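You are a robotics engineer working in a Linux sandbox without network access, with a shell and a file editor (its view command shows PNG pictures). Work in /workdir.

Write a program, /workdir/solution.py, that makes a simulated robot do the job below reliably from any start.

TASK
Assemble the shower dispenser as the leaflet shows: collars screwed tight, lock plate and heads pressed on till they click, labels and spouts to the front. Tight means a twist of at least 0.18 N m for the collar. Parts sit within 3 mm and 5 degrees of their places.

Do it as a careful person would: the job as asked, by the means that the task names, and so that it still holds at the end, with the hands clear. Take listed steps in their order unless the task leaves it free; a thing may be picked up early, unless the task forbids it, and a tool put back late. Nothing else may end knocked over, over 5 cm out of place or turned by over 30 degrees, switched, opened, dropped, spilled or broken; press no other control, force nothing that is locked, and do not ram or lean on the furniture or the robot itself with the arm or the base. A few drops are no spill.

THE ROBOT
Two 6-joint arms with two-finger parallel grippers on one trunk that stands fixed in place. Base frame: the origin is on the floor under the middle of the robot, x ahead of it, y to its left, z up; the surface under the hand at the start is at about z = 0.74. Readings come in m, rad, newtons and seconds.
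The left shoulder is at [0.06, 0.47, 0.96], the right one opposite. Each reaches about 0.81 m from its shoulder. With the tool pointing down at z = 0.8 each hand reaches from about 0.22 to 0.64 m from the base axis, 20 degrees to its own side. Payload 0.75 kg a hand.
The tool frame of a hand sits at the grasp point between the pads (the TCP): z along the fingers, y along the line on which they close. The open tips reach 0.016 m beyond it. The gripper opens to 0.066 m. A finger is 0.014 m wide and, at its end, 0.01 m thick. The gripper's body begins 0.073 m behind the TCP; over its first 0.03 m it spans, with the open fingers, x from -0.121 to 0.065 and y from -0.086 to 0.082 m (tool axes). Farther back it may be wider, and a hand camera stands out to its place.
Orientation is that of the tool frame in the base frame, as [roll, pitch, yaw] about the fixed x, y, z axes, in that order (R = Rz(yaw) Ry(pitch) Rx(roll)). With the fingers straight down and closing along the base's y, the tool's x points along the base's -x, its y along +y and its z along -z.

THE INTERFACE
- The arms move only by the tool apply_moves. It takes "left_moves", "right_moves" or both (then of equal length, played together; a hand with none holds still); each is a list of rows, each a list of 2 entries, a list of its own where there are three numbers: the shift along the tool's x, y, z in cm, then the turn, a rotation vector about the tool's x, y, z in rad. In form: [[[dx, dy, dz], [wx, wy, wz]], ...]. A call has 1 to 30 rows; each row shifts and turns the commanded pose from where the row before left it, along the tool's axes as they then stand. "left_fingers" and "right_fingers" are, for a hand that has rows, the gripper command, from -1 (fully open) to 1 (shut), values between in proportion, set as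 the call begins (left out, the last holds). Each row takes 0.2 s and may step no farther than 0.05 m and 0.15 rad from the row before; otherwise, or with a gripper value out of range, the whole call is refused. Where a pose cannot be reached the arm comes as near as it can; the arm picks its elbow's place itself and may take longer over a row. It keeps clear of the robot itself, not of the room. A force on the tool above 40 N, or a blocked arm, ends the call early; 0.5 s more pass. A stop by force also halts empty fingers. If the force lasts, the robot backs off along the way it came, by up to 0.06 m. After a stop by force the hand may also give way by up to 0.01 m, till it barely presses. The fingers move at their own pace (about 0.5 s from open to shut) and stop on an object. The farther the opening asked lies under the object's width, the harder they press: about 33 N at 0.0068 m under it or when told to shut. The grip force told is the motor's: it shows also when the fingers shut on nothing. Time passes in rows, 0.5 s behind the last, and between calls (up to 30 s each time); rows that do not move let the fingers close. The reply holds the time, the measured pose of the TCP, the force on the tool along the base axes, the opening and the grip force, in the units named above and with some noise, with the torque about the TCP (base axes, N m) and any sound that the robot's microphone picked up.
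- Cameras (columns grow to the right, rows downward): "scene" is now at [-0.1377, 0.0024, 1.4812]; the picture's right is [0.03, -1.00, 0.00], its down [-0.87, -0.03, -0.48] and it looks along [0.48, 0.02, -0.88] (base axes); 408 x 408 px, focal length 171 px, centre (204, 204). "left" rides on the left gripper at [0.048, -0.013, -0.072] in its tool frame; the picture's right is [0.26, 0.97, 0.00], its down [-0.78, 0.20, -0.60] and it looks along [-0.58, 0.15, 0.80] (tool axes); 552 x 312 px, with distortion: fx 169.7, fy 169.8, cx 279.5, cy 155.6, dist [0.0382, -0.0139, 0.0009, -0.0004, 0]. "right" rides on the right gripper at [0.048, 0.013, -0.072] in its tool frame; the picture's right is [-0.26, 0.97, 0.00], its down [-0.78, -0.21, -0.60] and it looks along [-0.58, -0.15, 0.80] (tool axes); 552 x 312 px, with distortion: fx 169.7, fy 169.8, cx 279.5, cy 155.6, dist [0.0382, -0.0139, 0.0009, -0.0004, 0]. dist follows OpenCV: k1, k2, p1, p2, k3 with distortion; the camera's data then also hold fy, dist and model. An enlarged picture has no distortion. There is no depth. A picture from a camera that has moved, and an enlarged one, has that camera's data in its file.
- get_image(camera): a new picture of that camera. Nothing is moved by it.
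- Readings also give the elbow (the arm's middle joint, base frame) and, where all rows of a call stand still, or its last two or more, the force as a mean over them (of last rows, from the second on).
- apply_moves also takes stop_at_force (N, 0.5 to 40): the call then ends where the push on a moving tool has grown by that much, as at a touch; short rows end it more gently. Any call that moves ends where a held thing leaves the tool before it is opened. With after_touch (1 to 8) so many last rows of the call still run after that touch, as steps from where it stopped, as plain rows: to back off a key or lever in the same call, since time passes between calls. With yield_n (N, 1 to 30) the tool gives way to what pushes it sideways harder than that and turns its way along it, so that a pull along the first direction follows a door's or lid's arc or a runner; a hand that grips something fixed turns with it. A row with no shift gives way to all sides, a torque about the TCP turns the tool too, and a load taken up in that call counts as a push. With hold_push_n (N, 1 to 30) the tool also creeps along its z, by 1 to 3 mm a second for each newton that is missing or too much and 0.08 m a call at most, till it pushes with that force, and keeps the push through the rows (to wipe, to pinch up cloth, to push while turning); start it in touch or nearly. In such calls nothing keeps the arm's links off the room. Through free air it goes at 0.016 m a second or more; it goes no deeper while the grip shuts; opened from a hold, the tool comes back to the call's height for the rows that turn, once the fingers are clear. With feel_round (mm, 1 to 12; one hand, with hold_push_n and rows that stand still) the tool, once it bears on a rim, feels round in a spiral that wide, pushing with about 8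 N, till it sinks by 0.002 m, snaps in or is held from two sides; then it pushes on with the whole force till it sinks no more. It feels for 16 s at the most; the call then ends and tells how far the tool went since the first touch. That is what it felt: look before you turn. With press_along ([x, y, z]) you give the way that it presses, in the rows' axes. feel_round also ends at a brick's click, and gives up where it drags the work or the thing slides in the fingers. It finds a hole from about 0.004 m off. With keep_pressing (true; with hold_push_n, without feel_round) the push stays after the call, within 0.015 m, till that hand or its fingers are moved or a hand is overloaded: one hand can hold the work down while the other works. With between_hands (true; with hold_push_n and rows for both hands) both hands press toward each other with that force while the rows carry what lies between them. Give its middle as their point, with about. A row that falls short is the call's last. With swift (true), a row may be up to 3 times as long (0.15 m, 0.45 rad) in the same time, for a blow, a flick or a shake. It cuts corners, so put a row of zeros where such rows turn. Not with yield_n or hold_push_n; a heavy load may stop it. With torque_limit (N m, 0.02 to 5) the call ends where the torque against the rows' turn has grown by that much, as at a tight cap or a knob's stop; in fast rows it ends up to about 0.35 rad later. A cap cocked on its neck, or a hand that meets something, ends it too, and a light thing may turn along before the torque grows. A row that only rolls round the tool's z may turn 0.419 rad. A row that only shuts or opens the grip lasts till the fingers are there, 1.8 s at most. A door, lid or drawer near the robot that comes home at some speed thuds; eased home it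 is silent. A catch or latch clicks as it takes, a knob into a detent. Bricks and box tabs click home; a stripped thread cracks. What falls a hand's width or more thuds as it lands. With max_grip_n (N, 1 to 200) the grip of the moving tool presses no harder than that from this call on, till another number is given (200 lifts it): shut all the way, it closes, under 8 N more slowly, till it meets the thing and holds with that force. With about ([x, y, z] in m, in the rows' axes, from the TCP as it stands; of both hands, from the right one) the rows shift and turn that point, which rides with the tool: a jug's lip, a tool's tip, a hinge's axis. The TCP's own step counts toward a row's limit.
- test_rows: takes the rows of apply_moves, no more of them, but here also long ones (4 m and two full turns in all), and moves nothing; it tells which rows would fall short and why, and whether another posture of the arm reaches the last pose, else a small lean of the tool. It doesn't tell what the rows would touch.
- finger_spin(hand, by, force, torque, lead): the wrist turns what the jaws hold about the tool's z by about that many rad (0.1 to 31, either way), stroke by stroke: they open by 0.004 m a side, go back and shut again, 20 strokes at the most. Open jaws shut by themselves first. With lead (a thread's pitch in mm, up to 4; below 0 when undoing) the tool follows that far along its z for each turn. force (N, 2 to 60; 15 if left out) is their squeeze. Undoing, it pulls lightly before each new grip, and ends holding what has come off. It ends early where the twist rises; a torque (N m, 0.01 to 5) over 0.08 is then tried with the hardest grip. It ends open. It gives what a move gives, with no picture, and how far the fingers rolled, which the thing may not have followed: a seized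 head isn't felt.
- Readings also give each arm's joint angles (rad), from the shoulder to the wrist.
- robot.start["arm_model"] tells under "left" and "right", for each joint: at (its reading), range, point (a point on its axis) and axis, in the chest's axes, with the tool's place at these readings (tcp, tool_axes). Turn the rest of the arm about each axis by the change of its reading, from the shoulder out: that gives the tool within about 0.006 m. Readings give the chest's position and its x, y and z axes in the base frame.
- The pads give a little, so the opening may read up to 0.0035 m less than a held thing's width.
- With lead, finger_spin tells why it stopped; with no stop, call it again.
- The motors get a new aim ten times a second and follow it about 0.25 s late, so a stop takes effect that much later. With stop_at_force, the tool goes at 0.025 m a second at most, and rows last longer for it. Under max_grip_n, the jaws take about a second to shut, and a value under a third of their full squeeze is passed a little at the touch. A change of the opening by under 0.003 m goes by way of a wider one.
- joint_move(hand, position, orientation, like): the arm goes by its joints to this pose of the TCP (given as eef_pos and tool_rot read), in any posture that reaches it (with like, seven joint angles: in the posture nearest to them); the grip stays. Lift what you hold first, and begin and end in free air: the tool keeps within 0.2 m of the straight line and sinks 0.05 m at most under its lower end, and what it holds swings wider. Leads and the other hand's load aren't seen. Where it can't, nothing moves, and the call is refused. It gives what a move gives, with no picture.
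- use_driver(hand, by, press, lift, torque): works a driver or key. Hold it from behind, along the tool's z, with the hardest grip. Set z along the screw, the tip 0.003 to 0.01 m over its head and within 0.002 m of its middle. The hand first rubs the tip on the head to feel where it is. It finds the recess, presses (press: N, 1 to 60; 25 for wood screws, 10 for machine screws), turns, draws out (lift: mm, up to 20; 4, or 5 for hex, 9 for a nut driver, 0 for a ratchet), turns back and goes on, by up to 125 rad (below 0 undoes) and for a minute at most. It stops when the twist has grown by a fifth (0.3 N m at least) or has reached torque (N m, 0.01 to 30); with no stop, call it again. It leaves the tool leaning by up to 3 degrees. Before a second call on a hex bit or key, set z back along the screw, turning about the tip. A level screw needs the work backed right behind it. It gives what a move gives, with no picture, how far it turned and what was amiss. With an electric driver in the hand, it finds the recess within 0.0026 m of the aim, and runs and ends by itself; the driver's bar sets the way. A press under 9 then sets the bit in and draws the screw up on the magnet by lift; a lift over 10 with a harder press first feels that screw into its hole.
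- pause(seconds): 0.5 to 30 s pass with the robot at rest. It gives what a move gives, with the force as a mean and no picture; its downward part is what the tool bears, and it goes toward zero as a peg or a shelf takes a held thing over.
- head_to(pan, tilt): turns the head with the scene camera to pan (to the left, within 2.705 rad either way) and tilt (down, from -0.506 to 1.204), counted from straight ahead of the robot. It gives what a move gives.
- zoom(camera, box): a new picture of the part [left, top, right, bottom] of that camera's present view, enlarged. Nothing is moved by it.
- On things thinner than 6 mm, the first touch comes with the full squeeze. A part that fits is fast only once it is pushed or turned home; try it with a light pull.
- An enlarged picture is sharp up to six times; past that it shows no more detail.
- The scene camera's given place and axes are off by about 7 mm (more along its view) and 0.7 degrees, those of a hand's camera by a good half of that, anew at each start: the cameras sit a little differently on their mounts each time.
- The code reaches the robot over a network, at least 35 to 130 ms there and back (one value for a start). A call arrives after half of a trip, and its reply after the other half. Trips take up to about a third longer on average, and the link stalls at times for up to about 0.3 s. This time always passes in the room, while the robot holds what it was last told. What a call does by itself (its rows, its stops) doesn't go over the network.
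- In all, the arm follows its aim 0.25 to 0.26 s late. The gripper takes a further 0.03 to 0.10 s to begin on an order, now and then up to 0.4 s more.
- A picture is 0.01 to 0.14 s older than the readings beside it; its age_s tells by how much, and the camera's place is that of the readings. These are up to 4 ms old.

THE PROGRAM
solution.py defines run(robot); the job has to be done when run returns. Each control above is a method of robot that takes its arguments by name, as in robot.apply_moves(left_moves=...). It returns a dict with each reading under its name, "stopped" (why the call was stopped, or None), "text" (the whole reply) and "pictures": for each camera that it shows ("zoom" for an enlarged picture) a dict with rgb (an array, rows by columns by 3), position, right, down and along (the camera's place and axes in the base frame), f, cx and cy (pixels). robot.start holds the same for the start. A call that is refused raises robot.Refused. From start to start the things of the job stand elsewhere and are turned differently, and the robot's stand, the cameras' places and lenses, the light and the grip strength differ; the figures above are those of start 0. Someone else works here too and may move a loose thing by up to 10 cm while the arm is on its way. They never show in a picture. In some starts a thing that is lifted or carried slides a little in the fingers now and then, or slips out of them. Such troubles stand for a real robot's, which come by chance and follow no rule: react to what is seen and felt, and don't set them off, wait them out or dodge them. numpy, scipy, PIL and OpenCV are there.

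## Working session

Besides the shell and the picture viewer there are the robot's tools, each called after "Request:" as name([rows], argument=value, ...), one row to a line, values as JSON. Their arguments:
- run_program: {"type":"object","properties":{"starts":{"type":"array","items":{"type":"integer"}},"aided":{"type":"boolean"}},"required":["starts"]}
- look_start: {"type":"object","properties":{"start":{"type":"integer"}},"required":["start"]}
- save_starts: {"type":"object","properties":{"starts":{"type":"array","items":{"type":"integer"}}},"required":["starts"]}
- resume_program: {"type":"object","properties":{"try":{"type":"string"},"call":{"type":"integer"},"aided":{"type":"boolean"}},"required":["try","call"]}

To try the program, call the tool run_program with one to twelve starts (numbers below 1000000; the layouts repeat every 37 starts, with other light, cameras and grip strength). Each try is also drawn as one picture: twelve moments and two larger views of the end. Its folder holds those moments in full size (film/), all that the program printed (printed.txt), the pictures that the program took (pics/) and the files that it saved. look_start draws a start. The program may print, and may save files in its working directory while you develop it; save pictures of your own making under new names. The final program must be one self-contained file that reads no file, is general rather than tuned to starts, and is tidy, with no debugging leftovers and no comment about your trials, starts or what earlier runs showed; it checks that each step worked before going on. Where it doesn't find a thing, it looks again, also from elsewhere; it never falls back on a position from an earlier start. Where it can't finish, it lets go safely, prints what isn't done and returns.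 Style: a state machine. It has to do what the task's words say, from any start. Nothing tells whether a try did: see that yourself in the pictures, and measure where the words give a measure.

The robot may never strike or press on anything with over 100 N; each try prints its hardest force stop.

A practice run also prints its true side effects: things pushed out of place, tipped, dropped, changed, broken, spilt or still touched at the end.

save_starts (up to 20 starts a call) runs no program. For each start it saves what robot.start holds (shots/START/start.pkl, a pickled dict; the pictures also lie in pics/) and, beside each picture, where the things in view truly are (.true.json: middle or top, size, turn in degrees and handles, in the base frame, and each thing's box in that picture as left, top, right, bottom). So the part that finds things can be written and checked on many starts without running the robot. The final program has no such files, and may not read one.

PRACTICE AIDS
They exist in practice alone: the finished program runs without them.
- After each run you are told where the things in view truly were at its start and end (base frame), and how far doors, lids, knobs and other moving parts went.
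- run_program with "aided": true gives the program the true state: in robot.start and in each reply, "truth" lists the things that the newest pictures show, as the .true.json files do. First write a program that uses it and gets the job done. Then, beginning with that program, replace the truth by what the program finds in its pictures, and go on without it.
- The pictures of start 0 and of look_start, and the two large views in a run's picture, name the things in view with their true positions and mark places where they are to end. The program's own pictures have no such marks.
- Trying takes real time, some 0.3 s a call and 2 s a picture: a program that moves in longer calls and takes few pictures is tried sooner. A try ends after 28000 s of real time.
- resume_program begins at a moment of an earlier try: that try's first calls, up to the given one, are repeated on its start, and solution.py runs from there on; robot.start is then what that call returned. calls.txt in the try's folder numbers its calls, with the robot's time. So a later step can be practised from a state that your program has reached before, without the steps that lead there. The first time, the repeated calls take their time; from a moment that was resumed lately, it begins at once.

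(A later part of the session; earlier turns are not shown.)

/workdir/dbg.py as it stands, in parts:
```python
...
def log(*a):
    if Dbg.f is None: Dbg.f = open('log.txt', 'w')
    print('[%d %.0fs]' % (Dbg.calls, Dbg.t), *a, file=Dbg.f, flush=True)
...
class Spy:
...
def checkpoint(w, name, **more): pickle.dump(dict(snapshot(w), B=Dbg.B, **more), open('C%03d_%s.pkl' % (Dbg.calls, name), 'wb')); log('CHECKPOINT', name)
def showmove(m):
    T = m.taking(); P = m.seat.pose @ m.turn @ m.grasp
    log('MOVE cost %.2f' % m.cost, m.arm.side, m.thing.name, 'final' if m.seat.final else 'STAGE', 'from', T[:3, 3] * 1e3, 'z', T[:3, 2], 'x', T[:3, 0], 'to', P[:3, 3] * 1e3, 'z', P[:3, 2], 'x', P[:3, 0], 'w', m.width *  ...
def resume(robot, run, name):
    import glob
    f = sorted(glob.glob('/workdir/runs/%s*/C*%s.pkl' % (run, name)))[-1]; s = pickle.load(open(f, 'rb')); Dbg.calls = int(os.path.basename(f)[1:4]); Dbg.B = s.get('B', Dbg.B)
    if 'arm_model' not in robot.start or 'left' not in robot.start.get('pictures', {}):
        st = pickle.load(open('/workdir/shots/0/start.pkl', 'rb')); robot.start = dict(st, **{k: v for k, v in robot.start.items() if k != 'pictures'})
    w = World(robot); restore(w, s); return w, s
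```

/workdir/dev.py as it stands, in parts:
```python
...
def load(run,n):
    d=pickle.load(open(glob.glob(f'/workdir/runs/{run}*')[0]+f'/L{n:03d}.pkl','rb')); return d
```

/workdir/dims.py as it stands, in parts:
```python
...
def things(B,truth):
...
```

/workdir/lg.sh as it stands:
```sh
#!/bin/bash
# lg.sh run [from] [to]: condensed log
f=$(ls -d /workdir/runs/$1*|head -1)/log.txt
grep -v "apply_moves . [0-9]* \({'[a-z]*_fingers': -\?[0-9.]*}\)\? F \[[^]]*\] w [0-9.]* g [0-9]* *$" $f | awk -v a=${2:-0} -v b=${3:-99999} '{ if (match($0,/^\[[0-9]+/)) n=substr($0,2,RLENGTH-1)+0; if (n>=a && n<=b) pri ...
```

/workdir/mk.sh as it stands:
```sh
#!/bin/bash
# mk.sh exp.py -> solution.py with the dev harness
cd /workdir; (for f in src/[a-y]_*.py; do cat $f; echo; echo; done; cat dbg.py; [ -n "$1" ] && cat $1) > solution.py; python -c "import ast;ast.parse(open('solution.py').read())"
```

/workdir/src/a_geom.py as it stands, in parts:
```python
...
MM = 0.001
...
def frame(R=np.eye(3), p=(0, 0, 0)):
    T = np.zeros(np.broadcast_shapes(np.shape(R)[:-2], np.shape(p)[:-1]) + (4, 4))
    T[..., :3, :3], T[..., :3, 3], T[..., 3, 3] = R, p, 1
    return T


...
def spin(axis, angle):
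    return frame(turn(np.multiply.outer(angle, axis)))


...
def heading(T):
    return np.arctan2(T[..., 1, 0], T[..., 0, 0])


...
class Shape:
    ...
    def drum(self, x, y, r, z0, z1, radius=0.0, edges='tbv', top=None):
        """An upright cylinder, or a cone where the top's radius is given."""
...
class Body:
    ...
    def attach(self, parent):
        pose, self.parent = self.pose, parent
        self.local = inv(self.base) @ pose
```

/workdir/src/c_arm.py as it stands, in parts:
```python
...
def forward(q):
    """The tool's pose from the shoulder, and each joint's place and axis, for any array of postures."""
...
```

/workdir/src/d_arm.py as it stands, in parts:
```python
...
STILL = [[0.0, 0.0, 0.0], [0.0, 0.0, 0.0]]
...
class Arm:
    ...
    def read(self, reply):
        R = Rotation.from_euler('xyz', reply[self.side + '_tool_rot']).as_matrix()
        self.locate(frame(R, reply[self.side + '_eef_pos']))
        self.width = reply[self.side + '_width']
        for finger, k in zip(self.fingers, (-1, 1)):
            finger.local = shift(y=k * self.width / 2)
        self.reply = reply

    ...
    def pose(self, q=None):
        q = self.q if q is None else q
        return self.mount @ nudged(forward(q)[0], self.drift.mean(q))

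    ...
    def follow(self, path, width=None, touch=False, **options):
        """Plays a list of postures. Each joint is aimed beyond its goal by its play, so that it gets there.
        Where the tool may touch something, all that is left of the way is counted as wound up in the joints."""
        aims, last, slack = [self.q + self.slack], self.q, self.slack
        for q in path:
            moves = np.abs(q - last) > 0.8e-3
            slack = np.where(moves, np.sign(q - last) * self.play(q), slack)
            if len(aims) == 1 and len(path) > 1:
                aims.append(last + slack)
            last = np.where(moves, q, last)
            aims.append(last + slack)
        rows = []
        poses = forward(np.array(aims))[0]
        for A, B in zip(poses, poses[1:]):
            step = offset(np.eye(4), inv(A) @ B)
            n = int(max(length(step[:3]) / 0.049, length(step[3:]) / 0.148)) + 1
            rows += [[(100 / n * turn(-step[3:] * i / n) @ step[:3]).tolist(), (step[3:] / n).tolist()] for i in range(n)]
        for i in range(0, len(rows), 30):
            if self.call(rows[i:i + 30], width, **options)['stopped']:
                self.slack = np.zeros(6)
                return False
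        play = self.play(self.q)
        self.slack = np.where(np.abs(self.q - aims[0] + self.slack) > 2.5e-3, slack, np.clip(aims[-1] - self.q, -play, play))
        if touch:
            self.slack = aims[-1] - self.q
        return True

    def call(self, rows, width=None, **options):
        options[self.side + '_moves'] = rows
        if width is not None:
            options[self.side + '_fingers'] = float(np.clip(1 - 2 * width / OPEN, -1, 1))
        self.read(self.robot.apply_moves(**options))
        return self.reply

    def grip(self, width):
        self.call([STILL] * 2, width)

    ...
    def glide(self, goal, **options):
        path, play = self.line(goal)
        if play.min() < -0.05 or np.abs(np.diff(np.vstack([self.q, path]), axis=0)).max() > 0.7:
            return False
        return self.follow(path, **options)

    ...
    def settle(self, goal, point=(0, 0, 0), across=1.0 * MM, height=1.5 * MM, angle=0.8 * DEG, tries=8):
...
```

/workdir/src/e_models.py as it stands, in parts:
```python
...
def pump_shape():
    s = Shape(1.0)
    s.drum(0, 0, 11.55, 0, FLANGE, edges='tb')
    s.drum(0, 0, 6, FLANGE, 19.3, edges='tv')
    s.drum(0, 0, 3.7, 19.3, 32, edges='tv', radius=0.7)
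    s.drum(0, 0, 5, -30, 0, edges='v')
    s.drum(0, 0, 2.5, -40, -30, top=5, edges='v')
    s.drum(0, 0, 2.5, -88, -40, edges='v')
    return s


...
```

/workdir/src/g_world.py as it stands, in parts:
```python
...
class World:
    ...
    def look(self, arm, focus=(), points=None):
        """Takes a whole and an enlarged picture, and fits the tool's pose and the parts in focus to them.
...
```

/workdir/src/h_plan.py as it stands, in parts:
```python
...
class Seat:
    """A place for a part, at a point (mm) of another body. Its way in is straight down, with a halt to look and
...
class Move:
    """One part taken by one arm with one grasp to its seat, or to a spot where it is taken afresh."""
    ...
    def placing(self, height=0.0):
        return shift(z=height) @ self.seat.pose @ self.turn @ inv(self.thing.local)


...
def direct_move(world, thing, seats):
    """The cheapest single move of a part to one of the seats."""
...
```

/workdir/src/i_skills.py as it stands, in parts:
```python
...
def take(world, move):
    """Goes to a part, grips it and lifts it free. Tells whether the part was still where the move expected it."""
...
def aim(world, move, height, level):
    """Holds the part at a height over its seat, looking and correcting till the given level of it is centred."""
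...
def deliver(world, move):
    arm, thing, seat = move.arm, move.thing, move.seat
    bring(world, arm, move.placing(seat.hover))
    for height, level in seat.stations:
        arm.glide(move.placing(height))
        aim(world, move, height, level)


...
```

View /workdir/v/a.png

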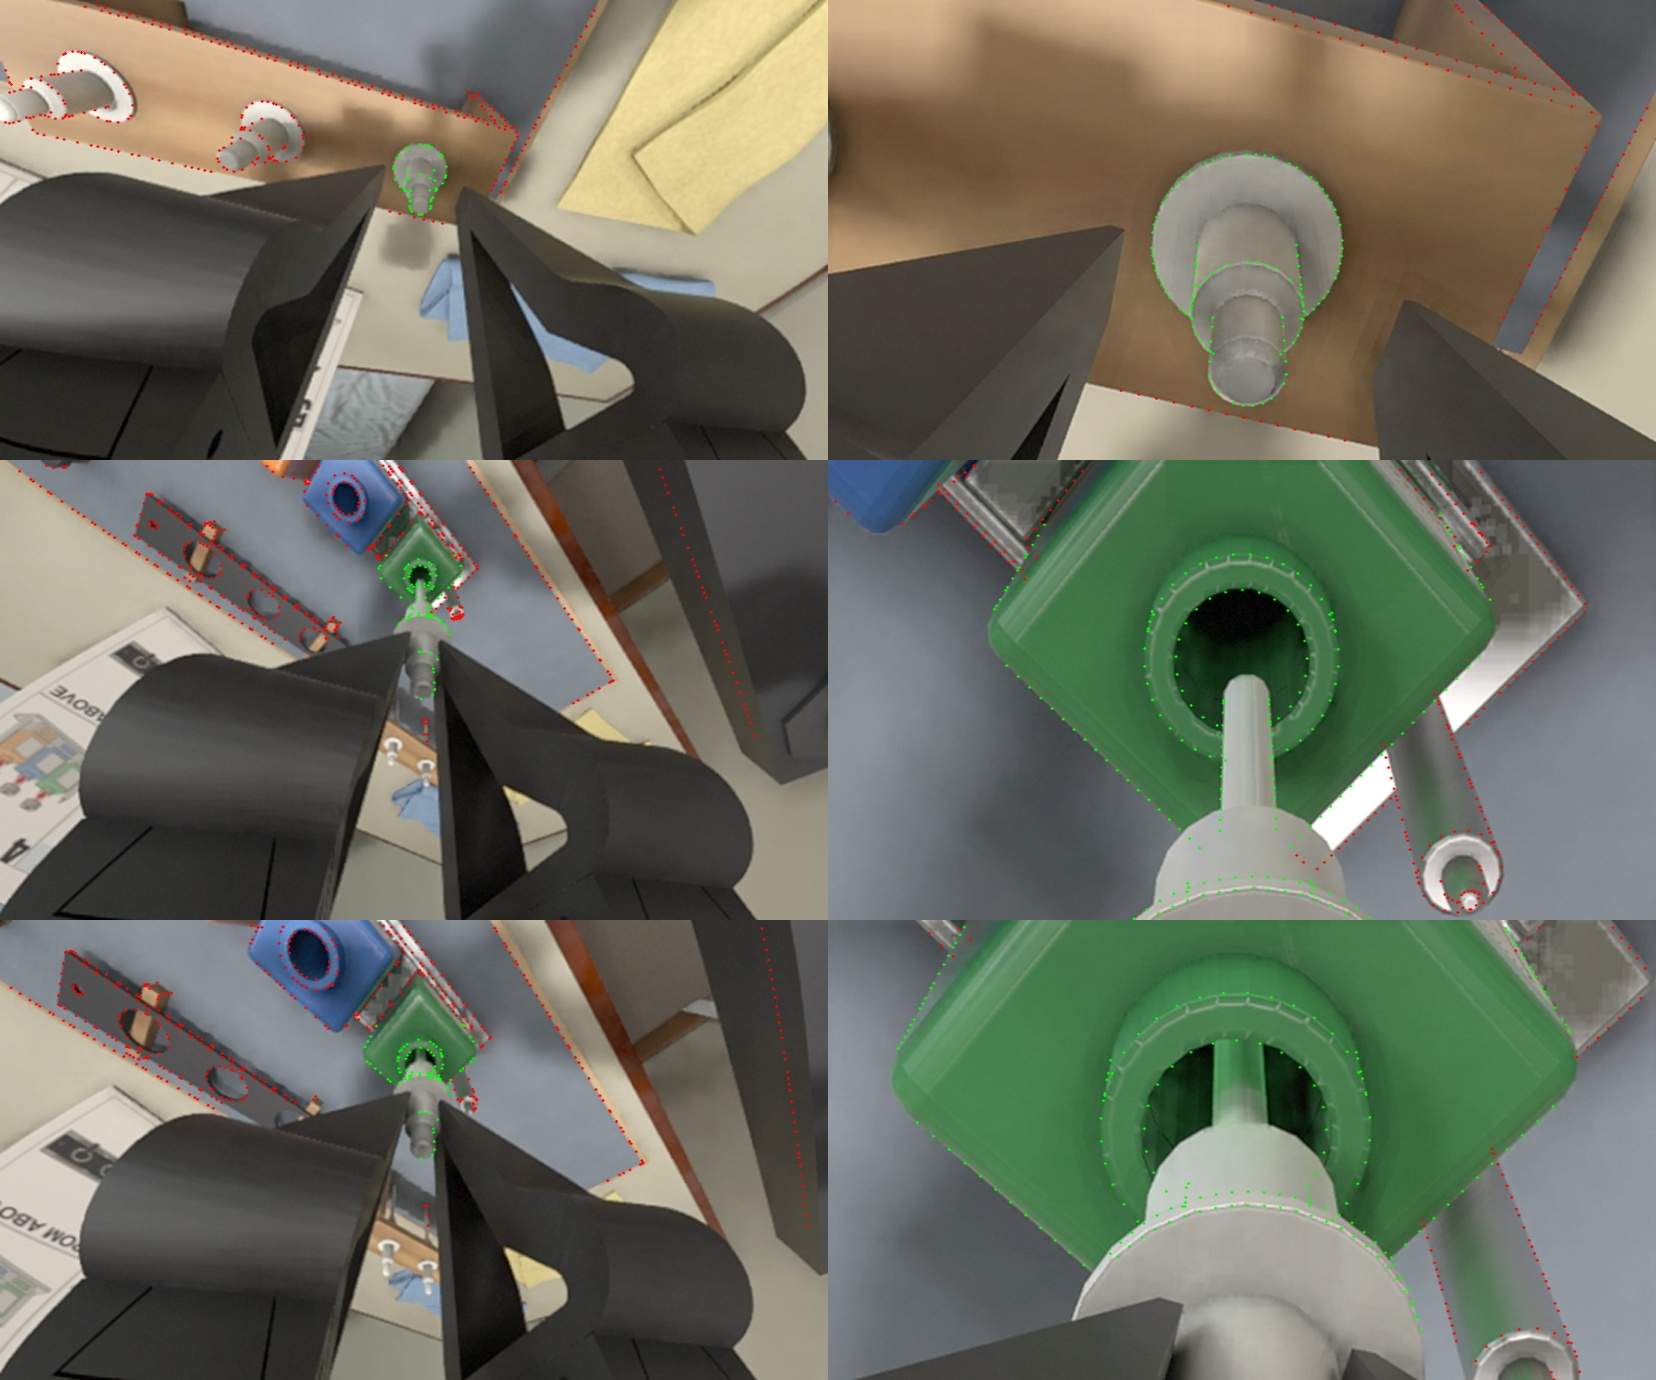

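```bash
cd /workdir && tail -2 runs/017_start1/calls.txt; python - <<'E'
s=open('src/e_models.py').read()
s=s.replace('''    s.drum(0, 0, 5, -30, 0, edges='v')
    s.drum(0, 0, 2.5, -40, -30, top=5, edges='v')
    s.drum(0, 0, 2.5, -88, -40, edges='v')
''','''    s.drum(0, 0, 7.3, -30, 0, edges='bv')
    s.drum(0, 0, 2.5, -88, -30, edges='bv')
''')
open('src/e_models.py','w').write(s)
E
cat > exp.py <<'E'
def run(robot):
    robot = Spy(robot)
    try:
        w, s = resume(robot, '017', 'pumps')
        seats = [Seat(b, (0, 0, -12), [(55, 0), (23, 14)]) for b in w.things[4:7]]
        todo = list(w.things[7:10])
        m = min((direct_move(w, b, seats) for b in todo), key=lambda m: m.cost); showmove(m)
        while not take(w, m): pass
        deliver(w, m); a = m.arm; checkpoint(w, 'over')
        for h in (16, 11, 6, 1):
            a.glide(m.placing(h * MM), touch=True); w.look(a, [m.thing])
        for i in range(4):
            a.read(robot.finger_spin(hand=a.side, by=3.0, force=15, torque=0.25, lead=3)); a.slack[:] = 0
            if i == 0: m.thing.attach(None)
            w.look(a, [m.thing])
        checkpoint(w, 'spun')
    except Exception:
        log(traceback.format_exc()); print(traceback.format_exc())
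E
./mk.sh exp.py
```

```text
543 677.5 s apply_moves
544 683.4 s apply_moves
```

Request:
resume_program(try="017_start1", call=544, aided=true)

```text
start 1: the program ran to its end; ended at 978 s after 85 calls; force stops 0; side effects: shower collar is still touched; picture: runs/018_start1/film.png
truly, at the start (base frame, m): shampoo bottle middle [0.329, 0.112, 0.803], turned 126.0 degrees; pump middle [0.515, 0.24, 0.816], turned -90.0 degrees; conditioner bottle middle [0.44, 0.076, 0.803], turned 80.0 degrees; pump middle [0.515, 0.18, 0.816], turned -90.0 degrees; body wash bottle middle [0.267, 0.232, 0.803], turned 12.0 degrees; pump middle [0.515, 0.12, 0.816], turned -90.0 degrees; collar middle [0.34, -0.255, 0.758], turned -90.0 degrees; pump head middle [0.491, -0.275, 0.772], turned -90.0 degrees; collar middle [0.327, -0.317, 0.758], turned 38.0 degrees; pump head middle [0.491, -0.335, 0.772], turned -90.0 degrees; collar middle [0.34, -0.375, 0.758], turned -90.0 degrees; pump head middle [0.491, -0.395, 0.772], turned -90.0 degrees; lock plate middle [0.51, -0.09, 0.766], turned -90.0 degrees; dispenser bracket middle [0.345, -0.06, 0.806], turned -90.0 degrees; dispenser parts board middle [0.415, -0.06, 0.792], turned -90.0 degrees
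truly, at the end (base frame, m): shampoo bottle middle [0.348, 0.003, 0.811], turned -90.0 degrees; pump middle [0.347, 0.004, 0.836], turned -60.0 degrees; conditioner bottle middle [0.349, -0.06, 0.811], turned -90.0 degrees; pump middle [0.348, -0.061, 0.836], turned -45.0 degrees; body wash bottle middle [0.348, -0.124, 0.811], turned -90.0 degrees; pump middle [0.348, -0.123, 0.836], turned -131.0 degrees; collar middle [0.348, -0.124, 0.868], turned -107.0 degrees; pump head middle [0.491, -0.275, 0.772], turned -90.0 degrees; collar middle [0.327, -0.317, 0.758], turned 38.0 degrees; pump head middle [0.491, -0.335, 0.772], turned -90.0 degrees; collar middle [0.34, -0.375, 0.758], turned -90.0 degrees; pump head middle [0.491, -0.395, 0.772], turned -90.0 degrees; lock plate middle [0.51, -0.09, 0.766], turned -90.0 degrees; dispenser bracket middle [0.348, -0.06, 0.806], turned -90.0 degrees; dispenser parts board middle [0.415, -0.06, 0.792], turned -90.0 degrees; leaflet middle [0.764, -0.004, 0.873], turned -106.0 degrees
```

```bash
cd /workdir && W=700 ./lg.sh 018 | grep -v settle | head -90
```

```text
[544 683s] MOVE cost 0.62 right collar final from [-4. -198.8 16.2] z [-0. -0. -1.] x [0.3 1. -0. ] to [0.9 -64.7 123.4] z [0. 0. -1.] x [0.9 -0.5 0. ] w 32.0
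[546 698s] BRACKET [2. -3. 0.] 0.0
[549 700s] LOOK 1 right tool [0.8 -204. 57.4] moved [1. -0.5 -2.3 0.4 1. -0.2] board 0.84 106 br [1. -2.9 0.6]
[549 700s] collar cr 0.93 c[-4.4 -197.2 7.6] yaw 0.0 lean 1.4 TRUE c[-5. -195. 8.] yaw 0.0 tilt 0 err [0.6 -2.2 -0.4] 
[551 703s] glide True [0.7 0.4 -29.5 0.2 -0.2 -0. ] -> [-1. -1.5 -1.4 -0.1 0.1 -0.1]
[553 703s] LOOK 2 right tool [-3.1 -194.8 33.4] moved [0.1 0.4 -0.6 -0.1 0. -0. ] board 0.89 97 br [1.1 -2.9 0.6]
[553 703s] collar cr 0.94 c[-4.4 -196.9 7.6] yaw 0.0 lean 0.7 TRUE c[-5. -195. 8.] yaw 0.0 tilt 0 err [0.6 -1.9 -0.4] 
[555 706s] glide True [0.3 0.3 -12.8 0.1 0.1 0.1] -> [0.6 0.1 -0.8 -0.2 -0.1 -0. ]
[556 707s] apply_moves r 4 {'max_grip_n': 200, 'right_fingers': 1.0} F [2.4 1.4 4.2] w 31.2 g 26 
[557 709s] glide True [0. 0. 30. 0. 0. 0.] -> [-0. 1.2 1.1 0.3 -0.3 -0.1]
[560 722s] glide True [1.3 3.5 0.9 0.3 -0. 0.4] -> [-1.1 -1.5 -0.1 0.2 0. 0.2]
[562 722s] LOOK 3 right tool [2.9 -62.4 178.7] moved [0.7 0.9 0.2 -0.1 0.1 0. ] board 0.72 531 br [1.5 -2.7 0.2]
[562 722s] collar cr 0.59 c[3.7 -62.9 168.1] yaw -105.2 lean 1.5 TRUE c[3. -63. 167.] yaw -105.0 tilt 1 err [0.7 0.1 1.1] inhand [1. -0. 18.6 -1. -0.1 -57.3]
[562 722s] pump cr 0.28 c[2.2 -67. 86.9] yaw 15.2 lean 0.7 TRUE c[1. -67. 86.] yaw 7.0 tilt 0 err [1.2 -0. 0.9] 
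[568 726s] LOOK 4 right tool [2.3 -66.3 175.7] moved [0.6 0.2 0.2 0.1 0. -0. ] board 0.70 529 br [1.6 -2.8 0.1]
[568 726s] collar cr 0.55 c[3. -66.6 165.2] yaw -104.6 lean 0.5 TRUE c[2. -67. 164.] yaw -105.0 tilt 0 err [1. 0.4 1.2] inhand [1. -0. 18.6 -1.2 0.2 -57.3]
[568 726s] pump cr 0.20 c[2. -66.9 86.1] yaw 15.1 lean 0.5 TRUE c[1. -67. 86.] yaw 7.0 tilt 0 err [1. 0.1 0.1] 
[575 731s] LOOK 5 right tool [1.5 -65.9 176.2] moved [0.3 0.3 0.4 0.1 -0. -0. ] board 0.70 536 br [1.6 -2.8 0.1]
[575 731s] collar cr 0.58 c[2.1 -66.2 165.8] yaw -105.0 lean 0.2 TRUE c[1. -66. 164.] yaw -105.0 tilt 1 err [1.1 -0.2 1.8] inhand [1. -0.1 18.4 -1. 0.1 -57.3]
[575 731s] pump cr 0.25 c[1.4 -66.4 85.6] yaw 15.1 lean 1.1 TRUE c[1. -67. 86.] yaw 7.0 tilt 0 err [0.4 0.6 -0.4] 
[576 733s] glide True [-0.4 -0.3 -33. -0.1 -0.2 -0. ] -> [-0.2 2.2 0.7 0.4 -0. 0.5]
[578 733s] LOOK 6 right tool [0.8 -68.1 141.8] moved [-0.5 0.3 -0.6 0.1 -0.2 -0.1] board 0.69 534 br [1.4 -2.6 -0. ]
[578 733s] collar cr 0.61 c[1.5 -68.5 131.5] yaw -105.6 lean 0.4 TRUE c[2. -69. 131.] yaw -106.0 tilt 0 err [-0.5 0.5 0.5] inhand [1. -0. 18.3 -0.9 0. -57.3]
[578 733s] pump cr 0.19 c[1.1 -66.3 86. ] yaw 15.1 lean 0.8 TRUE c[1. -67. 86.] yaw 7.0 tilt 0 err [0.1 0.7 -0. ] 
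[583 736s] LOOK 7 right tool [0.8 -65.5 144.4] moved [0. 0.4 -0.1 0.1 -0. -0. ] board 0.68 511 br [1.4 -2.4 -0. ]
[583 736s] collar cr 0.62 c[1.5 -65.9 134.2] yaw -105.1 lean 0.1 TRUE c[2. -66. 134.] yaw -105.0 tilt 0 err [-0.5 0.1 0.2] inhand [1.1 -0. 18.2 -1. 0.1 -57.3]
[583 736s] pump cr 0.26 c[1.9 -67.3 86.7] yaw 15.2 lean 0.5 TRUE c[1. -67. 86.] yaw 7.0 tilt 0 err [0.9 -0.3 0.7] 
[593 743s] LOOK 8 right tool [0.4 -65.8 143.7] moved [-0. 0.3 -0.1 0.1 0.1 -0. ] board 0.68 523 br [1.3 -2.2 -0.1]
[593 743s] collar cr 0.62 c[1.1 -66.1 133.3] yaw -104.8 lean 0.2 TRUE c[1. -66. 133.] yaw -105.0 tilt 1 err [0.1 -0.1 0.3] inhand [1.1 -0. 18.4 -1. 0. -57.3]
[593 743s] pump cr 0.25 c[2.5 -67.8 86.9] yaw 15.2 lean 1.2 TRUE c[1. -67. 86.] yaw 7.0 tilt 0 err [1.5 -0.8 0.9] 
[603 750s] LOOK 9 right tool [0.5 -67.5 143.6] moved [-0.2 0. -0.2 -0. -0.1 0. ] board 0.68 491 br [1.4 -2.2 -0.1]
[603 750s] collar cr 0.61 c[1.1 -67.8 133.3] yaw -104.7 lean 0.4 TRUE c[2. -68. 132.] yaw -105.0 tilt 1 err [-0.9 0.2 1.3] inhand [1.1 -0. 18.3 -0.9 -0.1 -57.3]
[603 750s] pump cr 0.23 c[5.3 -67. 87.3] yaw 15.3 lean 2.8 TRUE c[2. -66. 86.] yaw 7.0 tilt 0 err [3.3 -1. 1.3] 
[605 753s] CHECKPOINT over
[606 754s] glide True [-0.2 0.2 -6.8 0. 0.1 0.2] -> [-0.3 -0.5 -0.8 0.1 -0.1 0. ]
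[608 754s] LOOK 10 right tool [4. -66.3 138.2] moved [-0.2 -0.2 -0.2 0.1 -0.1 -0.1] board 0.68 539 br [1.2 -2.5 0. ]
[608 754s] collar cr 0.61 c[4.7 -66.7 127.9] yaw -105.1 lean 0.3 TRUE c[5. -67. 127.] yaw -105.0 tilt 1 err [-0.3 0.3 0.9] inhand [1.1 0. 18.3 -1.2 0.1 -57.3]
[609 755s] glide True [-0.1 0.3 -4.7 0. 0.3 0.1] -> [-0.4 0. -0.3 0.1 0.1 -0.1]
[611 755s] LOOK 11 right tool [3.9 -65.9 133.8] moved [-0.5 0.2 -0.1 0. -0.1 -0. ] board 0.71 485 br [0.8 -2.4 -0. ]
[611 755s] collar cr 0.62 c[4.5 -66.1 123.3] yaw -104.9 lean 0.5 TRUE c[5. -66. 123.] yaw -105.0 tilt 1 err [-0.5 -0.1 0.3] inhand [1. -0.1 18.5 -0.9 -0.4 -57.3]
[612 757s] glide True [0.7 -0.4 -5.8 0.3 -0.3 -0.1] -> [0.2 -1.4 -4.3 0. -0.2 -0.1]
[614 757s] LOOK 12 right tool [4. -64.9 132.3] moved [-0.4 -0.1 0. 0.1 -0.2 -0. ] board 0.70 490 br [0.9 -2.6 -0.1]
[614 757s] collar cr 0.60 c[4.5 -65. 122. ] yaw -105.0 lean 0.6 TRUE c[5. -65. 122.] yaw -105.0 tilt 1 err [-0.5 -0. -0. ] inhand [0.9 0. 18.3 -0.8 -0.9 -57.3]
[615 759s] glide True [1.2 -1.2 -9.4 0.3 -0.5 -0. ] -> [0.6 -2.2 -8.9 -0.1 -0.1 -0.2]
[617 759s] LOOK 13 right tool [4.7 -64.1 131.9] moved [0.1 -0.2 0.1 -0. -0.1 -0. ] board 0.70 512 br [1.1 -2.7 -0.1]
[617 759s] collar cr 0.61 c[5.2 -64.1 121.9] yaw -104.8 lean 1.4 TRUE c[6. -64. 122.] yaw -105.0 tilt 2 err [-0.8 -0.1 -0.1] inhand [0.6 0.2 18. -0.1 -2.1 -57.3]
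[618 768s] BRACKET [2. -2. 0.] 0.0
[618 768s] finger_spin r 0 {'by': 3.0, 'force': 15, 'torque': 0.25, 'lead': 3} F [0.7 0.8 4.1] w 48.4 g 0 fingers rolled: 3.002 | strokes: 2
[620 768s] LOOK 14 right tool [2.3 -68.4 120.7] moved [-1.5 0.4 -0.8 -0.2 -0.3 -0. ] board 0.70 324 br [1.4 -2.6 0. ]
[620 768s] collar cr 0.58 c[2. -66.6 117.7] yaw 83.6 lean 0.9 TRUE c[2. -66. 119.] yaw 84.0 tilt 0 err [0. -0.6 -1.3] 
[621 853s] BRACKET [1. -3. 0.] 0.0
[621 853s] finger_spin r 0 {'by': 3.0, 'force': 15, 'torque': 0.25, 'lead': 3} F [-2.7 -1.6 1.4] w 66.0 g 0 fingers rolled: 1.082 | strokes: 4
[623 853s] LOOK 15 right tool [8.9 -67.6 115.9] moved [0.7 1.1 -0.1 -0.1 0.2 -0.1] board 0.68 287 br [1.6 -2.7 -0. ]
[623 853s] collar cr 0.58 c[1.7 -67.4 118.1] yaw 83.7 lean 0.4 TRUE c[1. -67. 118.] yaw 15.0 tilt 0 err [0.7 -0.4 0.1] 
[624 913s] BRACKET [3. 0. 0.] 0.0
[624 913s] finger_spin r 0 {'by': 3.0, 'force': 15, 'torque': 0.25, 'lead': 3} F [1.2 1.2 0.1] w 66.0 g 0 the twist at the wrist rose to the torque asked for fingers rolled: 0.663 | strokes: 2 | stopped: the twist at the wrist rose to the torque asked for
[626 913s] LOOK 16 right tool [9.7 -71.3 116.4] moved [-0.4 -1.8 0.8 0.4 -0.2 0.3] board 0.67 242 br [2. -2.6 0.2]
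[626 913s] collar cr 0.81 c[2. -66.5 118.1] yaw 83.6 lean 0.5 TRUE c[2. -64. 118.] yaw -11.0 tilt 0 err [-0. -2.5 0.1] 
[627 978s] finger_spin r 0 {'by': 3.0, 'force': 15, 'torque': 0.25, 'lead': 3} F [-4.3 -4.9 0.6] w 0.1 g 8 the grip shut on nothing fingers rolled: 0.698 | strokes: 2 | stopped: the grip shut on nothing
[629 978s] LOOK 17 right tool [20.3 -77.9 116.4] moved [-0.4 -0.8 0.6 0.2 -0.3 0.1] board 0.67 183 br [2.2 -2. 0.3]
[629 978s] collar cr 0.89 c[2.2 -66.4 118.7] yaw 83.6 lean 0.5 TRUE c[3. -64. 118.] yaw -17.0 tilt 0 err [-0.8 -2.4 0.7] 
[629 978s] CHECKPOINT spun
```

```bash
cd /workdir && python - <<'E'
import json
print(sorted(set(tuple([t for t in json.load(open(f'shots/{s}/pics/000_scene.true.json'))['things'] if t['name']=='dispenser bracket'][0]['centre'][:2]) for s in range(37))))
E
cat > exp.py <<'E'
def run(robot):
    robot = Spy(robot)
    try:
        w, s = resume(robot, '018', 'over'); a = w.arms[1]; c = [t for t in w.things if t.parent][0]; b = w.things[2]
        m = Move(0, a, c, Seat(b, (0, 0, 102), [(23, 14)]), 0, 0, 0); m.turn = spin(Z, heading(c.pose))
        aim(w, m, 20 * MM, 14 * MM)
        a.glide(m.placing(8 * MM)); w.look(a, [c])
        a.glide(m.placing(0 * MM), touch=True); w.look(a, [c]); log('q', a.q, a.slack * 1e3)
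        def roll(step, n, stop=9):
            for i in range(n):
                q = a.q[5]; a.call([[[0, 0, 0], [0, 0, step]]]); mz = np.array(a.reply['right_moment']) @ a.told[:3, 2]
                log('roll %.3f q6 %.3f moved %.3f mz %.3f' % (step, a.q[5], a.q[5] - q, mz), a.pose()[:3, 3] * 1e3)
                if abs(mz) > stop or abs(a.q[5]) > 2.8: return abs(mz) > stop
        for k in range(3):
            done = roll(0.2, 30, 0.12); w.look(a, [c])
            if done: break
            c.attach(None); a.grip(44 * MM); a.slack[:] = 0
            T = lambda: frame(p=c.pose[:3, 3] + 19 * MM * Z) @ spin(Z, heading(a.pose())) @ frame(np.diag([1., -1, -1]))
            roll(-0.4, 3)
            q = a.q.copy(); q[5] = -1.5; a.follow([q]); w.look(a, [c]); a.settle(T()); a.call([STILL] * 4, 0.0); c.attach(a.tool)
        checkpoint(w, 'snug')
        roll(0.04, 40, 0.9); w.look(a, [c])
    except Exception:
        log(traceback.format_exc()); print(traceback.format_exc())
E
./mk.sh exp.py
```

```text
[(0.245, -0.01), (0.245, 0.04), (0.295, -0.06), (0.295, -0.01), (0.295, 0.04), (0.295, 0.09), (0.295, 0.14), (0.345, -0.06), (0.345, 0.04), (0.345, 0.09), (0.395, -0.06), (0.395, -0.01), (0.395, 0.04), (0.395, 0.09), (0.395, 0.14), (0.445, 0.09)]
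```

Request:
resume_program(try="018_start1", call=605, aided=true)

```text
start 1: the program ran to its end; ended at 837 s after 101 calls; force stops 0; side effects: shower collar is still touched; picture: runs/019_start1/film.png
truly, at the start (base frame, m): shampoo bottle middle [0.329, 0.112, 0.803], turned 126.0 degrees; pump middle [0.515, 0.24, 0.816], turned -90.0 degrees; conditioner bottle middle [0.44, 0.076, 0.803], turned 80.0 degrees; pump middle [0.515, 0.18, 0.816], turned -90.0 degrees; body wash bottle middle [0.267, 0.232, 0.803], turned 12.0 degrees; pump middle [0.515, 0.12, 0.816], turned -90.0 degrees; collar middle [0.34, -0.255, 0.758], turned -90.0 degrees; pump head middle [0.491, -0.275, 0.772], turned -90.0 degrees; collar middle [0.327, -0.317, 0.758], turned 38.0 degrees; pump head middle [0.491, -0.335, 0.772], turned -90.0 degrees; collar middle [0.34, -0.375, 0.758], turned -90.0 degrees; pump head middle [0.491, -0.395, 0.772], turned -90.0 degrees; lock plate middle [0.51, -0.09, 0.766], turned -90.0 degrees; dispenser bracket middle [0.345, -0.06, 0.806], turned -90.0 degrees; dispenser parts board middle [0.415, -0.06, 0.792], turned -90.0 degrees
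truly, at the end (base frame, m): shampoo bottle middle [0.346, 0.001, 0.811], turned -90.0 degrees; conditioner bottle middle [0.347, -0.063, 0.811], turned -90.0 degrees; pump middle [0.346, -0.063, 0.836], turned -45.0 degrees; body wash bottle middle [0.347, -0.127, 0.811], turned -90.0 degrees; pump middle [0.348, -0.128, 0.836], turned -80.0 degrees; collar middle [0.348, -0.128, 0.866], turned 9.0 degrees; pump head middle [0.491, -0.275, 0.772], turned -90.0 degrees; collar middle [0.327, -0.317, 0.758], turned 38.0 degrees; pump head middle [0.491, -0.335, 0.772], turned -90.0 degrees; collar middle [0.34, -0.375, 0.758], turned -90.0 degrees; pump head middle [0.491, -0.395, 0.772], turned -90.0 degrees; lock plate middle [0.51, -0.09, 0.766], turned -90.0 degrees; dispenser bracket middle [0.346, -0.063, 0.806], turned -90.0 degrees; dispenser parts board middle [0.415, -0.06, 0.792], turned -90.0 degrees; leaflet middle [0.764, -0.004, 0.873], turned -106.0 degrees; yellow cloth middle [0.419, 0.465, 0.746]
```

```bash
cd /workdir && ./lg.sh 019 | grep -v "settle\|orange" | cut -c1-170| head -120
```

```text
[607 753s] LOOK 1 right tool [4.2 -66.1 144. ] moved [-0.2 0. -0.1 -0. -0. -0.1] board 0.69 544 br [1.4 -2.2 -0.2]
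[607 753s] collar cr 0.61 c[4.9 -66.4 133.6] yaw -105.2 lean 0.4 TRUE c[5. -67. 133.] yaw -105.0 tilt 0 err [-0.1 0.6 0.6] inhand [1.1 -0. 18.4 -1. 0.1 -57.3]
[615 759s] LOOK 2 right tool [1.1 -65.6 146.1] moved [-0. 0. 0.4 0.1 -0. 0. ] board 0.71 514 br [1.3 -2.4 -0.1]
[615 759s] collar cr 0.59 c[1.7 -65.9 135.7] yaw -105.1 lean 0.1 TRUE c[2. -66. 136.] yaw -105.0 tilt 0 err [-0.3 0.1 -0.3] inhand [1. -0.1 18.4 -0.9 -0. -57.3]
[618 760s] LOOK 3 right tool [0.3 -66.4 149. ] moved [-0.1 -0.2 0.2 -0.1 0. 0. ] board 0.70 524 br [1.4 -2.5 -0.1]
[618 760s] collar cr 0.59 c[0.9 -66.7 138.5] yaw -105.1 lean 0.2 TRUE c[1. -67. 138.] yaw -105.0 tilt 0 err [-0.1 0.3 0.5] inhand [1. -0. 18.4 -0.9 0. -57.3]
[619 763s] glide True [0.4 0.4 -12.6 -0.2 0. -0.1] -> [0.4 -0.7 -1.4 -0.2 0.2 0.1]
[621 763s] LOOK 4 right tool [0.5 -65. 137.8] moved [0.2 0.3 -0.1 -0. -0. 0. ] board 0.70 515 br [1.1 -2.1 0. ]
[621 763s] collar cr 0.59 c[1.1 -65.4 127.4] yaw -105.2 lean 0.4 TRUE c[2. -66. 127.] yaw -105.0 tilt 0 err [-0.9 0.6 0.4] inhand [1.1 0. 18.4 -1.1 0. -57.3]
[622 765s] glide True [0.3 -0.6 -9.2 -0.1 0.4 0.1] -> [0.2 -1.6 -4.1 -0.1 0.2 -0.4]
[624 765s] LOOK 5 right tool [0.5 -64. 132.7] moved [-0.1 0. -0.1 0.1 0. -0. ] board 0.68 488 br [0.8 -2.1 0.1]
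[624 765s] collar cr 0.60 c[1.2 -64.2 122.3] yaw -104.8 lean 0.4 TRUE c[2. -65. 122.] yaw -105.0 tilt 0 err [-0.8 0.8 0.3] inhand [1.1 -0. 18.3 -1.4 -0.5 -57.3]
[624 765s] q [0.9 0.4 1.6 0. 1.1 -1.8] [-5.2 17. 12.5 4. -10.4 0.1]
[625 766s] roll 0.200 q6 -1.590 moved 0.184 mz -0.065 [0.7 -64.4 132.8]
[626 767s] roll 0.200 q6 -1.390 moved 0.199 mz -0.061 [0.9 -64.9 133. ]
[627 768s] roll 0.200 q6 -1.188 moved 0.202 mz -0.082 [0.8 -65.3 130.6]
[628 768s] BRACKET [1. -3. 0.] 0.0
[628 768s] roll 0.200 q6 -0.985 moved 0.203 mz -0.032 [1.2 -65.8 130.7]
[629 769s] roll 0.200 q6 -0.790 moved 0.195 mz 0.010 [1.5 -66.1 130.4]
[630 770s] roll 0.200 q6 -0.580 moved 0.209 mz 0.018 [1.6 -66.4 130.4]
[631 771s] roll 0.200 q6 -0.388 moved 0.193 mz -0.093 [1.3 -66.2 130.2]
[632 772s] roll 0.200 q6 -0.187 moved 0.201 mz -0.103 [1.5 -66.9 130.2]
[633 772s] roll 0.200 q6 0.017 moved 0.204 mz -0.037 [1.4 -67. 130.1]
[634 773s] roll 0.200 q6 0.210 moved 0.194 mz -0.042 [1.7 -66.8 129.9]
[635 774s] roll 0.200 q6 0.410 moved 0.200 mz -0.076 [1.8 -66.9 129.9]
[636 775s] roll 0.200 q6 0.608 moved 0.198 mz -0.064 [2.2 -66.6 129.8]
[637 776s] roll 0.200 q6 0.815 moved 0.207 mz -0.046 [2. -66.4 129.6]
[638 777s] roll 0.200 q6 1.017 moved 0.202 mz 0.009 [2.6 -66.1 129.4]
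[639 777s] roll 0.200 q6 1.218 moved 0.200 mz -0.047 [2.8 -65.9 129.4]
[640 778s] roll 0.200 q6 1.409 moved 0.192 mz -0.082 [3.2 -65.7 129.2]
[641 779s] roll 0.200 q6 1.610 moved 0.200 mz -0.111 [3.3 -65.6 129.1]
[642 780s] roll 0.200 q6 1.807 moved 0.197 mz -0.084 [3.2 -64.9 128.8]
[643 781s] roll 0.200 q6 2.014 moved 0.207 mz -0.070 [3.1 -65.1 128.7]
[644 782s] roll 0.200 q6 2.212 moved 0.198 mz -0.028 [3.5 -64.9 128.6]
[645 782s] roll 0.200 q6 2.414 moved 0.201 mz -0.029 [3.9 -64.8 128.5]
[646 783s] roll 0.200 q6 2.613 moved 0.199 mz -0.031 [3.8 -66.1 128.5]
[647 784s] roll 0.200 q6 2.811 moved 0.198 mz -0.018 [4.2 -66.1 128.5]
[649 784s] LOOK 6 right tool [3.6 -64.8 128.3] moved [-0.7 1.3 -0.2 -0.1 -0.1 -0. ] board 0.71 292 br [1.2 -2.7 0.2]
[649 784s] collar cr 0.56 c[3.5 -64.1 118.3] yaw -7.9 lean 2.3 TRUE c[3. -64. 118.] yaw -9.0 tilt 2 err [0.5 -0.1 0.3] inhand [0.2 0.2 18.1 2.5 -1.1 -57.2]
[651 788s] roll -0.400 q6 2.430 moved -0.384 mz -0.050 [0.7 -64.2 127.8]
[652 788s] roll -0.400 q6 2.033 moved -0.397 mz 0.000 [-0.4 -64.3 127.5]
[653 789s] roll -0.400 q6 1.631 moved -0.402 mz -0.040 [-0.9 -64.6 127.2]
[656 794s] LOOK 7 right tool [0.5 -67.5 125.6] moved [1.1 -0.3 -0.3 0.1 0.2 0.1] board 0.69 441 br [1. -2.5 0.4]
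[656 794s] collar cr 0.61 c[1.2 -66.1 117.9] yaw -7.9 lean 0.7 TRUE c[1. -67. 118.] yaw -9.0 tilt 0 err [0.2 0.9 -0.1] 
[660 799s] roll 0.200 q6 -1.284 moved 0.192 mz -0.012 [0.3 -67.5 128.7]
[661 800s] roll 0.200 q6 -1.089 moved 0.195 mz -0.033 [0.5 -67.7 129.4]
[662 800s] roll 0.200 q6 -0.889 moved 0.200 mz -0.026 [0.3 -68.3 129.9]
[663 801s] roll 0.200 q6 -0.692 moved 0.197 mz -0.110 [0.5 -68.3 129.9]
[664 802s] roll 0.200 q6 -0.488 moved 0.204 mz 0.013 [-0. -68.7 130. ]
[665 803s] roll 0.200 q6 -0.286 moved 0.201 mz -0.005 [-0.1 -68.4 130.1]
[666 804s] roll 0.200 q6 -0.085 moved 0.201 mz -0.024 [-0.5 -68.1 130.1]
[667 804s] roll 0.200 q6 0.110 moved 0.195 mz -0.064 [-0.8 -68.2 130.2]
[668 805s] roll 0.200 q6 0.309 moved 0.199 mz -0.108 [-1.2 -67.7 130.3]
[669 806s] roll 0.200 q6 0.512 moved 0.203 mz -0.022 [-1.6 -67.5 130.3]
[670 807s] roll 0.200 q6 0.716 moved 0.204 mz -0.015 [-1.4 -67.2 130.4]
[671 808s] roll 0.200 q6 0.913 moved 0.197 mz -0.012 [-1.8 -66.9 130.4]
[672 808s] roll 0.200 q6 1.112 moved 0.200 mz -0.058 [-1.9 -66.8 130.5]
[673 809s] roll 0.200 q6 1.305 moved 0.193 mz -0.067 [-1.9 -66.1 130.5]
[674 810s] roll 0.200 q6 1.517 moved 0.212 mz -0.045 [-1.7 -65.5 130.5]
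[675 811s] roll 0.200 q6 1.708 moved 0.191 mz -0.058 [-1.4 -65. 130.2]
[676 812s] roll 0.200 q6 1.915 moved 0.207 mz -0.004 [-1. -64.8 130.2]
[677 812s] roll 0.200 q6 2.115 moved 0.200 mz -0.046 [-0.6 -64.7 130.3]
[678 813s] roll 0.200 q6 2.311 moved 0.196 mz 0.007 [-0.1 -64.6 130.5]
[679 814s] roll 0.200 q6 2.515 moved 0.204 mz -0.046 [0.4 -64.7 130.8]
[680 815s] roll 0.200 q6 2.711 moved 0.196 mz -0.035 [0.9 -65. 130.9]
[681 816s] roll 0.200 q6 2.914 moved 0.203 mz 0.003 [1.5 -65.2 131. ]
[683 816s] LOOK 8 right tool [2.1 -64.9 131.4] moved [0.6 0.2 0.4 -0.1 0.1 -0.1] board 0.68 280 br [1.2 -3. 0.3]
[683 816s] collar cr 0.59 c[1.8 -65.2 120.8] yaw 100.4 lean 1.2 TRUE c[1. -65. 121.] yaw 99.0 tilt 1 err [0.8 -0.2 -0.2] inhand [-0.8 -0. 18.6 2. -0.3 -57.3]
[685 818s] roll -0.400 q6 2.532 moved -0.386 mz -0.006 [-0.2 -64.1 131.4]
[686 819s] roll -0.400 q6 2.133 moved -0.399 mz 0.032 [-1.1 -64.1 131.5]
[687 820s] roll -0.400 q6 1.732 moved -0.402 mz 0.055 [-1.5 -64.6 131.6]
[688 822s] apply_moves r 21 F [4.8 5.8 -0.8] w 44.1 g 0 right hand out of reach, approached as far as the arm can: row 10 (row 10: joint 6 at its end (1 is at the shoulde
[690 822s] LOOK 9 right tool [0.2 -62.8 132.4] moved [0.5 -0.4 0.6 0.2 -0.1 -0.2] board 0.71 274 br [1.2 -2.7 0.2]
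[690 822s] collar cr 0.59 c[1.4 -67.1 116.5] yaw 100.4 lean 0.1 TRUE c[1. -67. 115.] yaw 99.0 tilt 0 err [0.4 -0.1 1.5] 
[693 826s] apply_moves r 1 F [-2.5 -2.8 1.7] w 30.5 g 26 right hand out of reach, approached as far as the arm can: row 1 (row 1: joint 6 at its end (1 is at the shoulder
[693 826s] roll 0.200 q6 3.061 moved 0.000 mz 0.020 [1.5 -68.3 127.7]
[695 826s] LOOK 10 right tool [1.4 -68.2 127.6] moved [-0.1 0.1 -0.2 0.1 -0.1 0. ] board 0.74 221 br [1.1 -2.3 -0.1]
[695 826s] collar cr 0.59 c[1.6 -67.6 116. ] yaw 100.4 lean 0.4 TRUE c[1. -67. 116.] yaw 99.0 tilt 0 err [0.6 -0.6 0. ] inhand [0.6 -0.1 19.6 -0.2 -0.6 -57.3]
[697 829s] roll -0.400 q6 2.661 moved -0.397 mz 0.009 [0.7 -68.2 127. ]
[698 830s] roll -0.400 q6 2.262 moved -0.400 mz 0.033 [0.2 -68.9 127. ]
[699 831s] roll -0.400 q6 1.863 moved -0.399 mz 0.015 [-0.2 -70. 126.9]
[700 833s] apply_moves r 20 F [-4.4 -5.4 0.5] w 43.9 g 0 right hand out of reach, approached as far as the arm can: row 9 (row 9: joint 6 at its end (1 is at the shoulder
[702 833s] LOOK 11 right tool [2.3 -70. 127.1] moved [-0.1 0.2 -0.3 -0. -0.1 0. ] board 0.74 267 br [1.1 -2.7 -0.1]
[702 833s] collar cr 0.61 c[1.2 -67.2 115.9] yaw 100.4 lean 0.4 TRUE c[1. -67. 115.] yaw 99.0 tilt 0 err [0.2 -0.2 0.9] 
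[703 836s] CHECKPOINT snug
[704 836s] roll 0.040 q6 3.062 moved 0.001 mz -0.024 [2.2 -69.7 126.9]
[706 836s] LOOK 12 right tool [2. -69.7 127. ] moved [-0.2 0. 0. 0.1 -0. -0. ] board 0.72 235 br [1.1 -2.3 -0.4]
[706 836s] collar cr 0.58 c[3. -68. 116.1] yaw 100.2 lean 0.7 TRUE c[3. -68. 116.] yaw 99.0 tilt 1 err [-0. -0. 0.1] inhand [2. -0.1 18.9 -0.4 0.1 -57.3]
```

```bash
cd /workdir && python - <<'E'
s=open('src/d_arm.py').read()
s=s.replace('''        rows = []
        poses = forward(np.array(aims))[0]
''','''        aims = np.vstack(aims[:1] + [np.linspace(a, b, int(np.abs(b - a).max() / 0.5) + 2)[1:] for a, b in zip(aims, aims[1:])])
        rows, poses = [], forward(aims)[0]
''')
open('src/d_arm.py','w').write(s)
E
cat > exp.py <<'E'
def run(robot):
    robot = Spy(robot)
    try:
        w, s = resume(robot, '019', 'snug'); a = w.arms[1]; c = [t for t in w.things if t.parent][0]; b = w.things[2]
        def roll(step, n, stop=9):
            for i in range(n):
                q = a.q[5]; a.call([[[0, 0, step * 0.05], [0, 0, step]]] + [STILL] * 4); mz = np.array(a.reply['right_moment']) @ a.told[:3, 2]
                if i % 4 == 0 or abs(mz) > 0.09: log('roll %.3f q6 %.3f moved %.3f mz %.3f' % (step, a.q[5], a.q[5] - q, mz), a.pose()[:3, 3] * 1e3)
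                if abs(mz) > stop or abs(a.q[5]) > 2.7: return abs(mz) > stop
        for k in range(4):
            c.attach(None); a.grip(44 * MM); a.slack[:] = 0
            T = lambda: frame(p=c.pose[:3, 3] + 19 * MM * Z) @ spin(Z, heading(a.pose())) @ frame(np.diag([1., -1, -1]))
            q = a.q.copy(); q[5] = -2.6; a.follow([q]); w.look(a, [c, b]); a.settle(T()); a.call([STILL] * 4, 0.0); c.attach(a.tool)
            checkpoint(w, 'stroke')
            done = roll(0.1, 60, 0.13); w.look(a, [c, b])
            if done: break
        checkpoint(w, 'snug')
        roll(0.02, 30, 0.9); w.look(a, [c, b])
    except Exception:
        log(traceback.format_exc()); print(traceback.format_exc())
E
./mk.sh exp.py
```

```text
(no output)
```

Request:
resume_program(try="019_start1", call=703, aided=true)

```text
start 1: the program ran to its end; ended at 916 s after 53 calls; force stops 0; side effects: shower collar is still touched; picture: runs/020_start1/film.png
truly, at the start (base frame, m): shampoo bottle middle [0.329, 0.112, 0.803], turned 126.0 degrees; pump middle [0.515, 0.24, 0.816], turned -90.0 degrees; conditioner bottle middle [0.44, 0.076, 0.803], turned 80.0 degrees; pump middle [0.515, 0.18, 0.816], turned -90.0 degrees; body wash bottle middle [0.267, 0.232, 0.803], turned 12.0 degrees; pump middle [0.515, 0.12, 0.816], turned -90.0 degrees; collar middle [0.34, -0.255, 0.758], turned -90.0 degrees; pump head middle [0.491, -0.275, 0.772], turned -90.0 degrees; collar middle [0.327, -0.317, 0.758], turned 38.0 degrees; pump head middle [0.491, -0.335, 0.772], turned -90.0 degrees; collar middle [0.34, -0.375, 0.758], turned -90.0 degrees; pump head middle [0.491, -0.395, 0.772], turned -90.0 degrees; lock plate middle [0.51, -0.09, 0.766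], turned -90.0 degrees; dispenser bracket middle [0.345, -0.06, 0.806], turned -90.0 degrees; dispenser parts board middle [0.415, -0.06, 0.792], turned -90.0 degrees
truly, at the end (base frame, m): shampoo bottle middle [0.346, 0.0, 0.811], turned -90.0 degrees; pump middle [0.345, 0.0, 0.836], turned -60.0 degrees; conditioner bottle middle [0.346, -0.064, 0.811], turned -91.0 degrees; pump middle [0.346, -0.064, 0.836], turned -46.0 degrees; body wash bottle middle [0.344, -0.128, 0.815], turned -90.0 degrees; pump middle [0.343, -0.129, 0.84], turned -84.0 degrees; collar middle [0.343, -0.129, 0.869], turned -80.0 degrees; pump head middle [0.491, -0.275, 0.772], turned -90.0 degrees; collar middle [0.327, -0.317, 0.758], turned 38.0 degrees; pump head middle [0.491, -0.335, 0.772], turned -90.0 degrees; collar middle [0.34, -0.375, 0.758], turned -90.0 degrees; pump head middle [0.491, -0.395, 0.772], turned -90.0 degrees; lock plate middle [0.51, -0.09, 0.766], turned -90.0 degrees; dispenser bracket middle [0.346, -0.063, 0.806], turned -90.0 degrees; dispenser parts board middle [0.415, -0.06, 0.792], turned -90.0 degrees; leaflet middle [0.764, -0.004, 0.873], turned -106.0 degrees
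```

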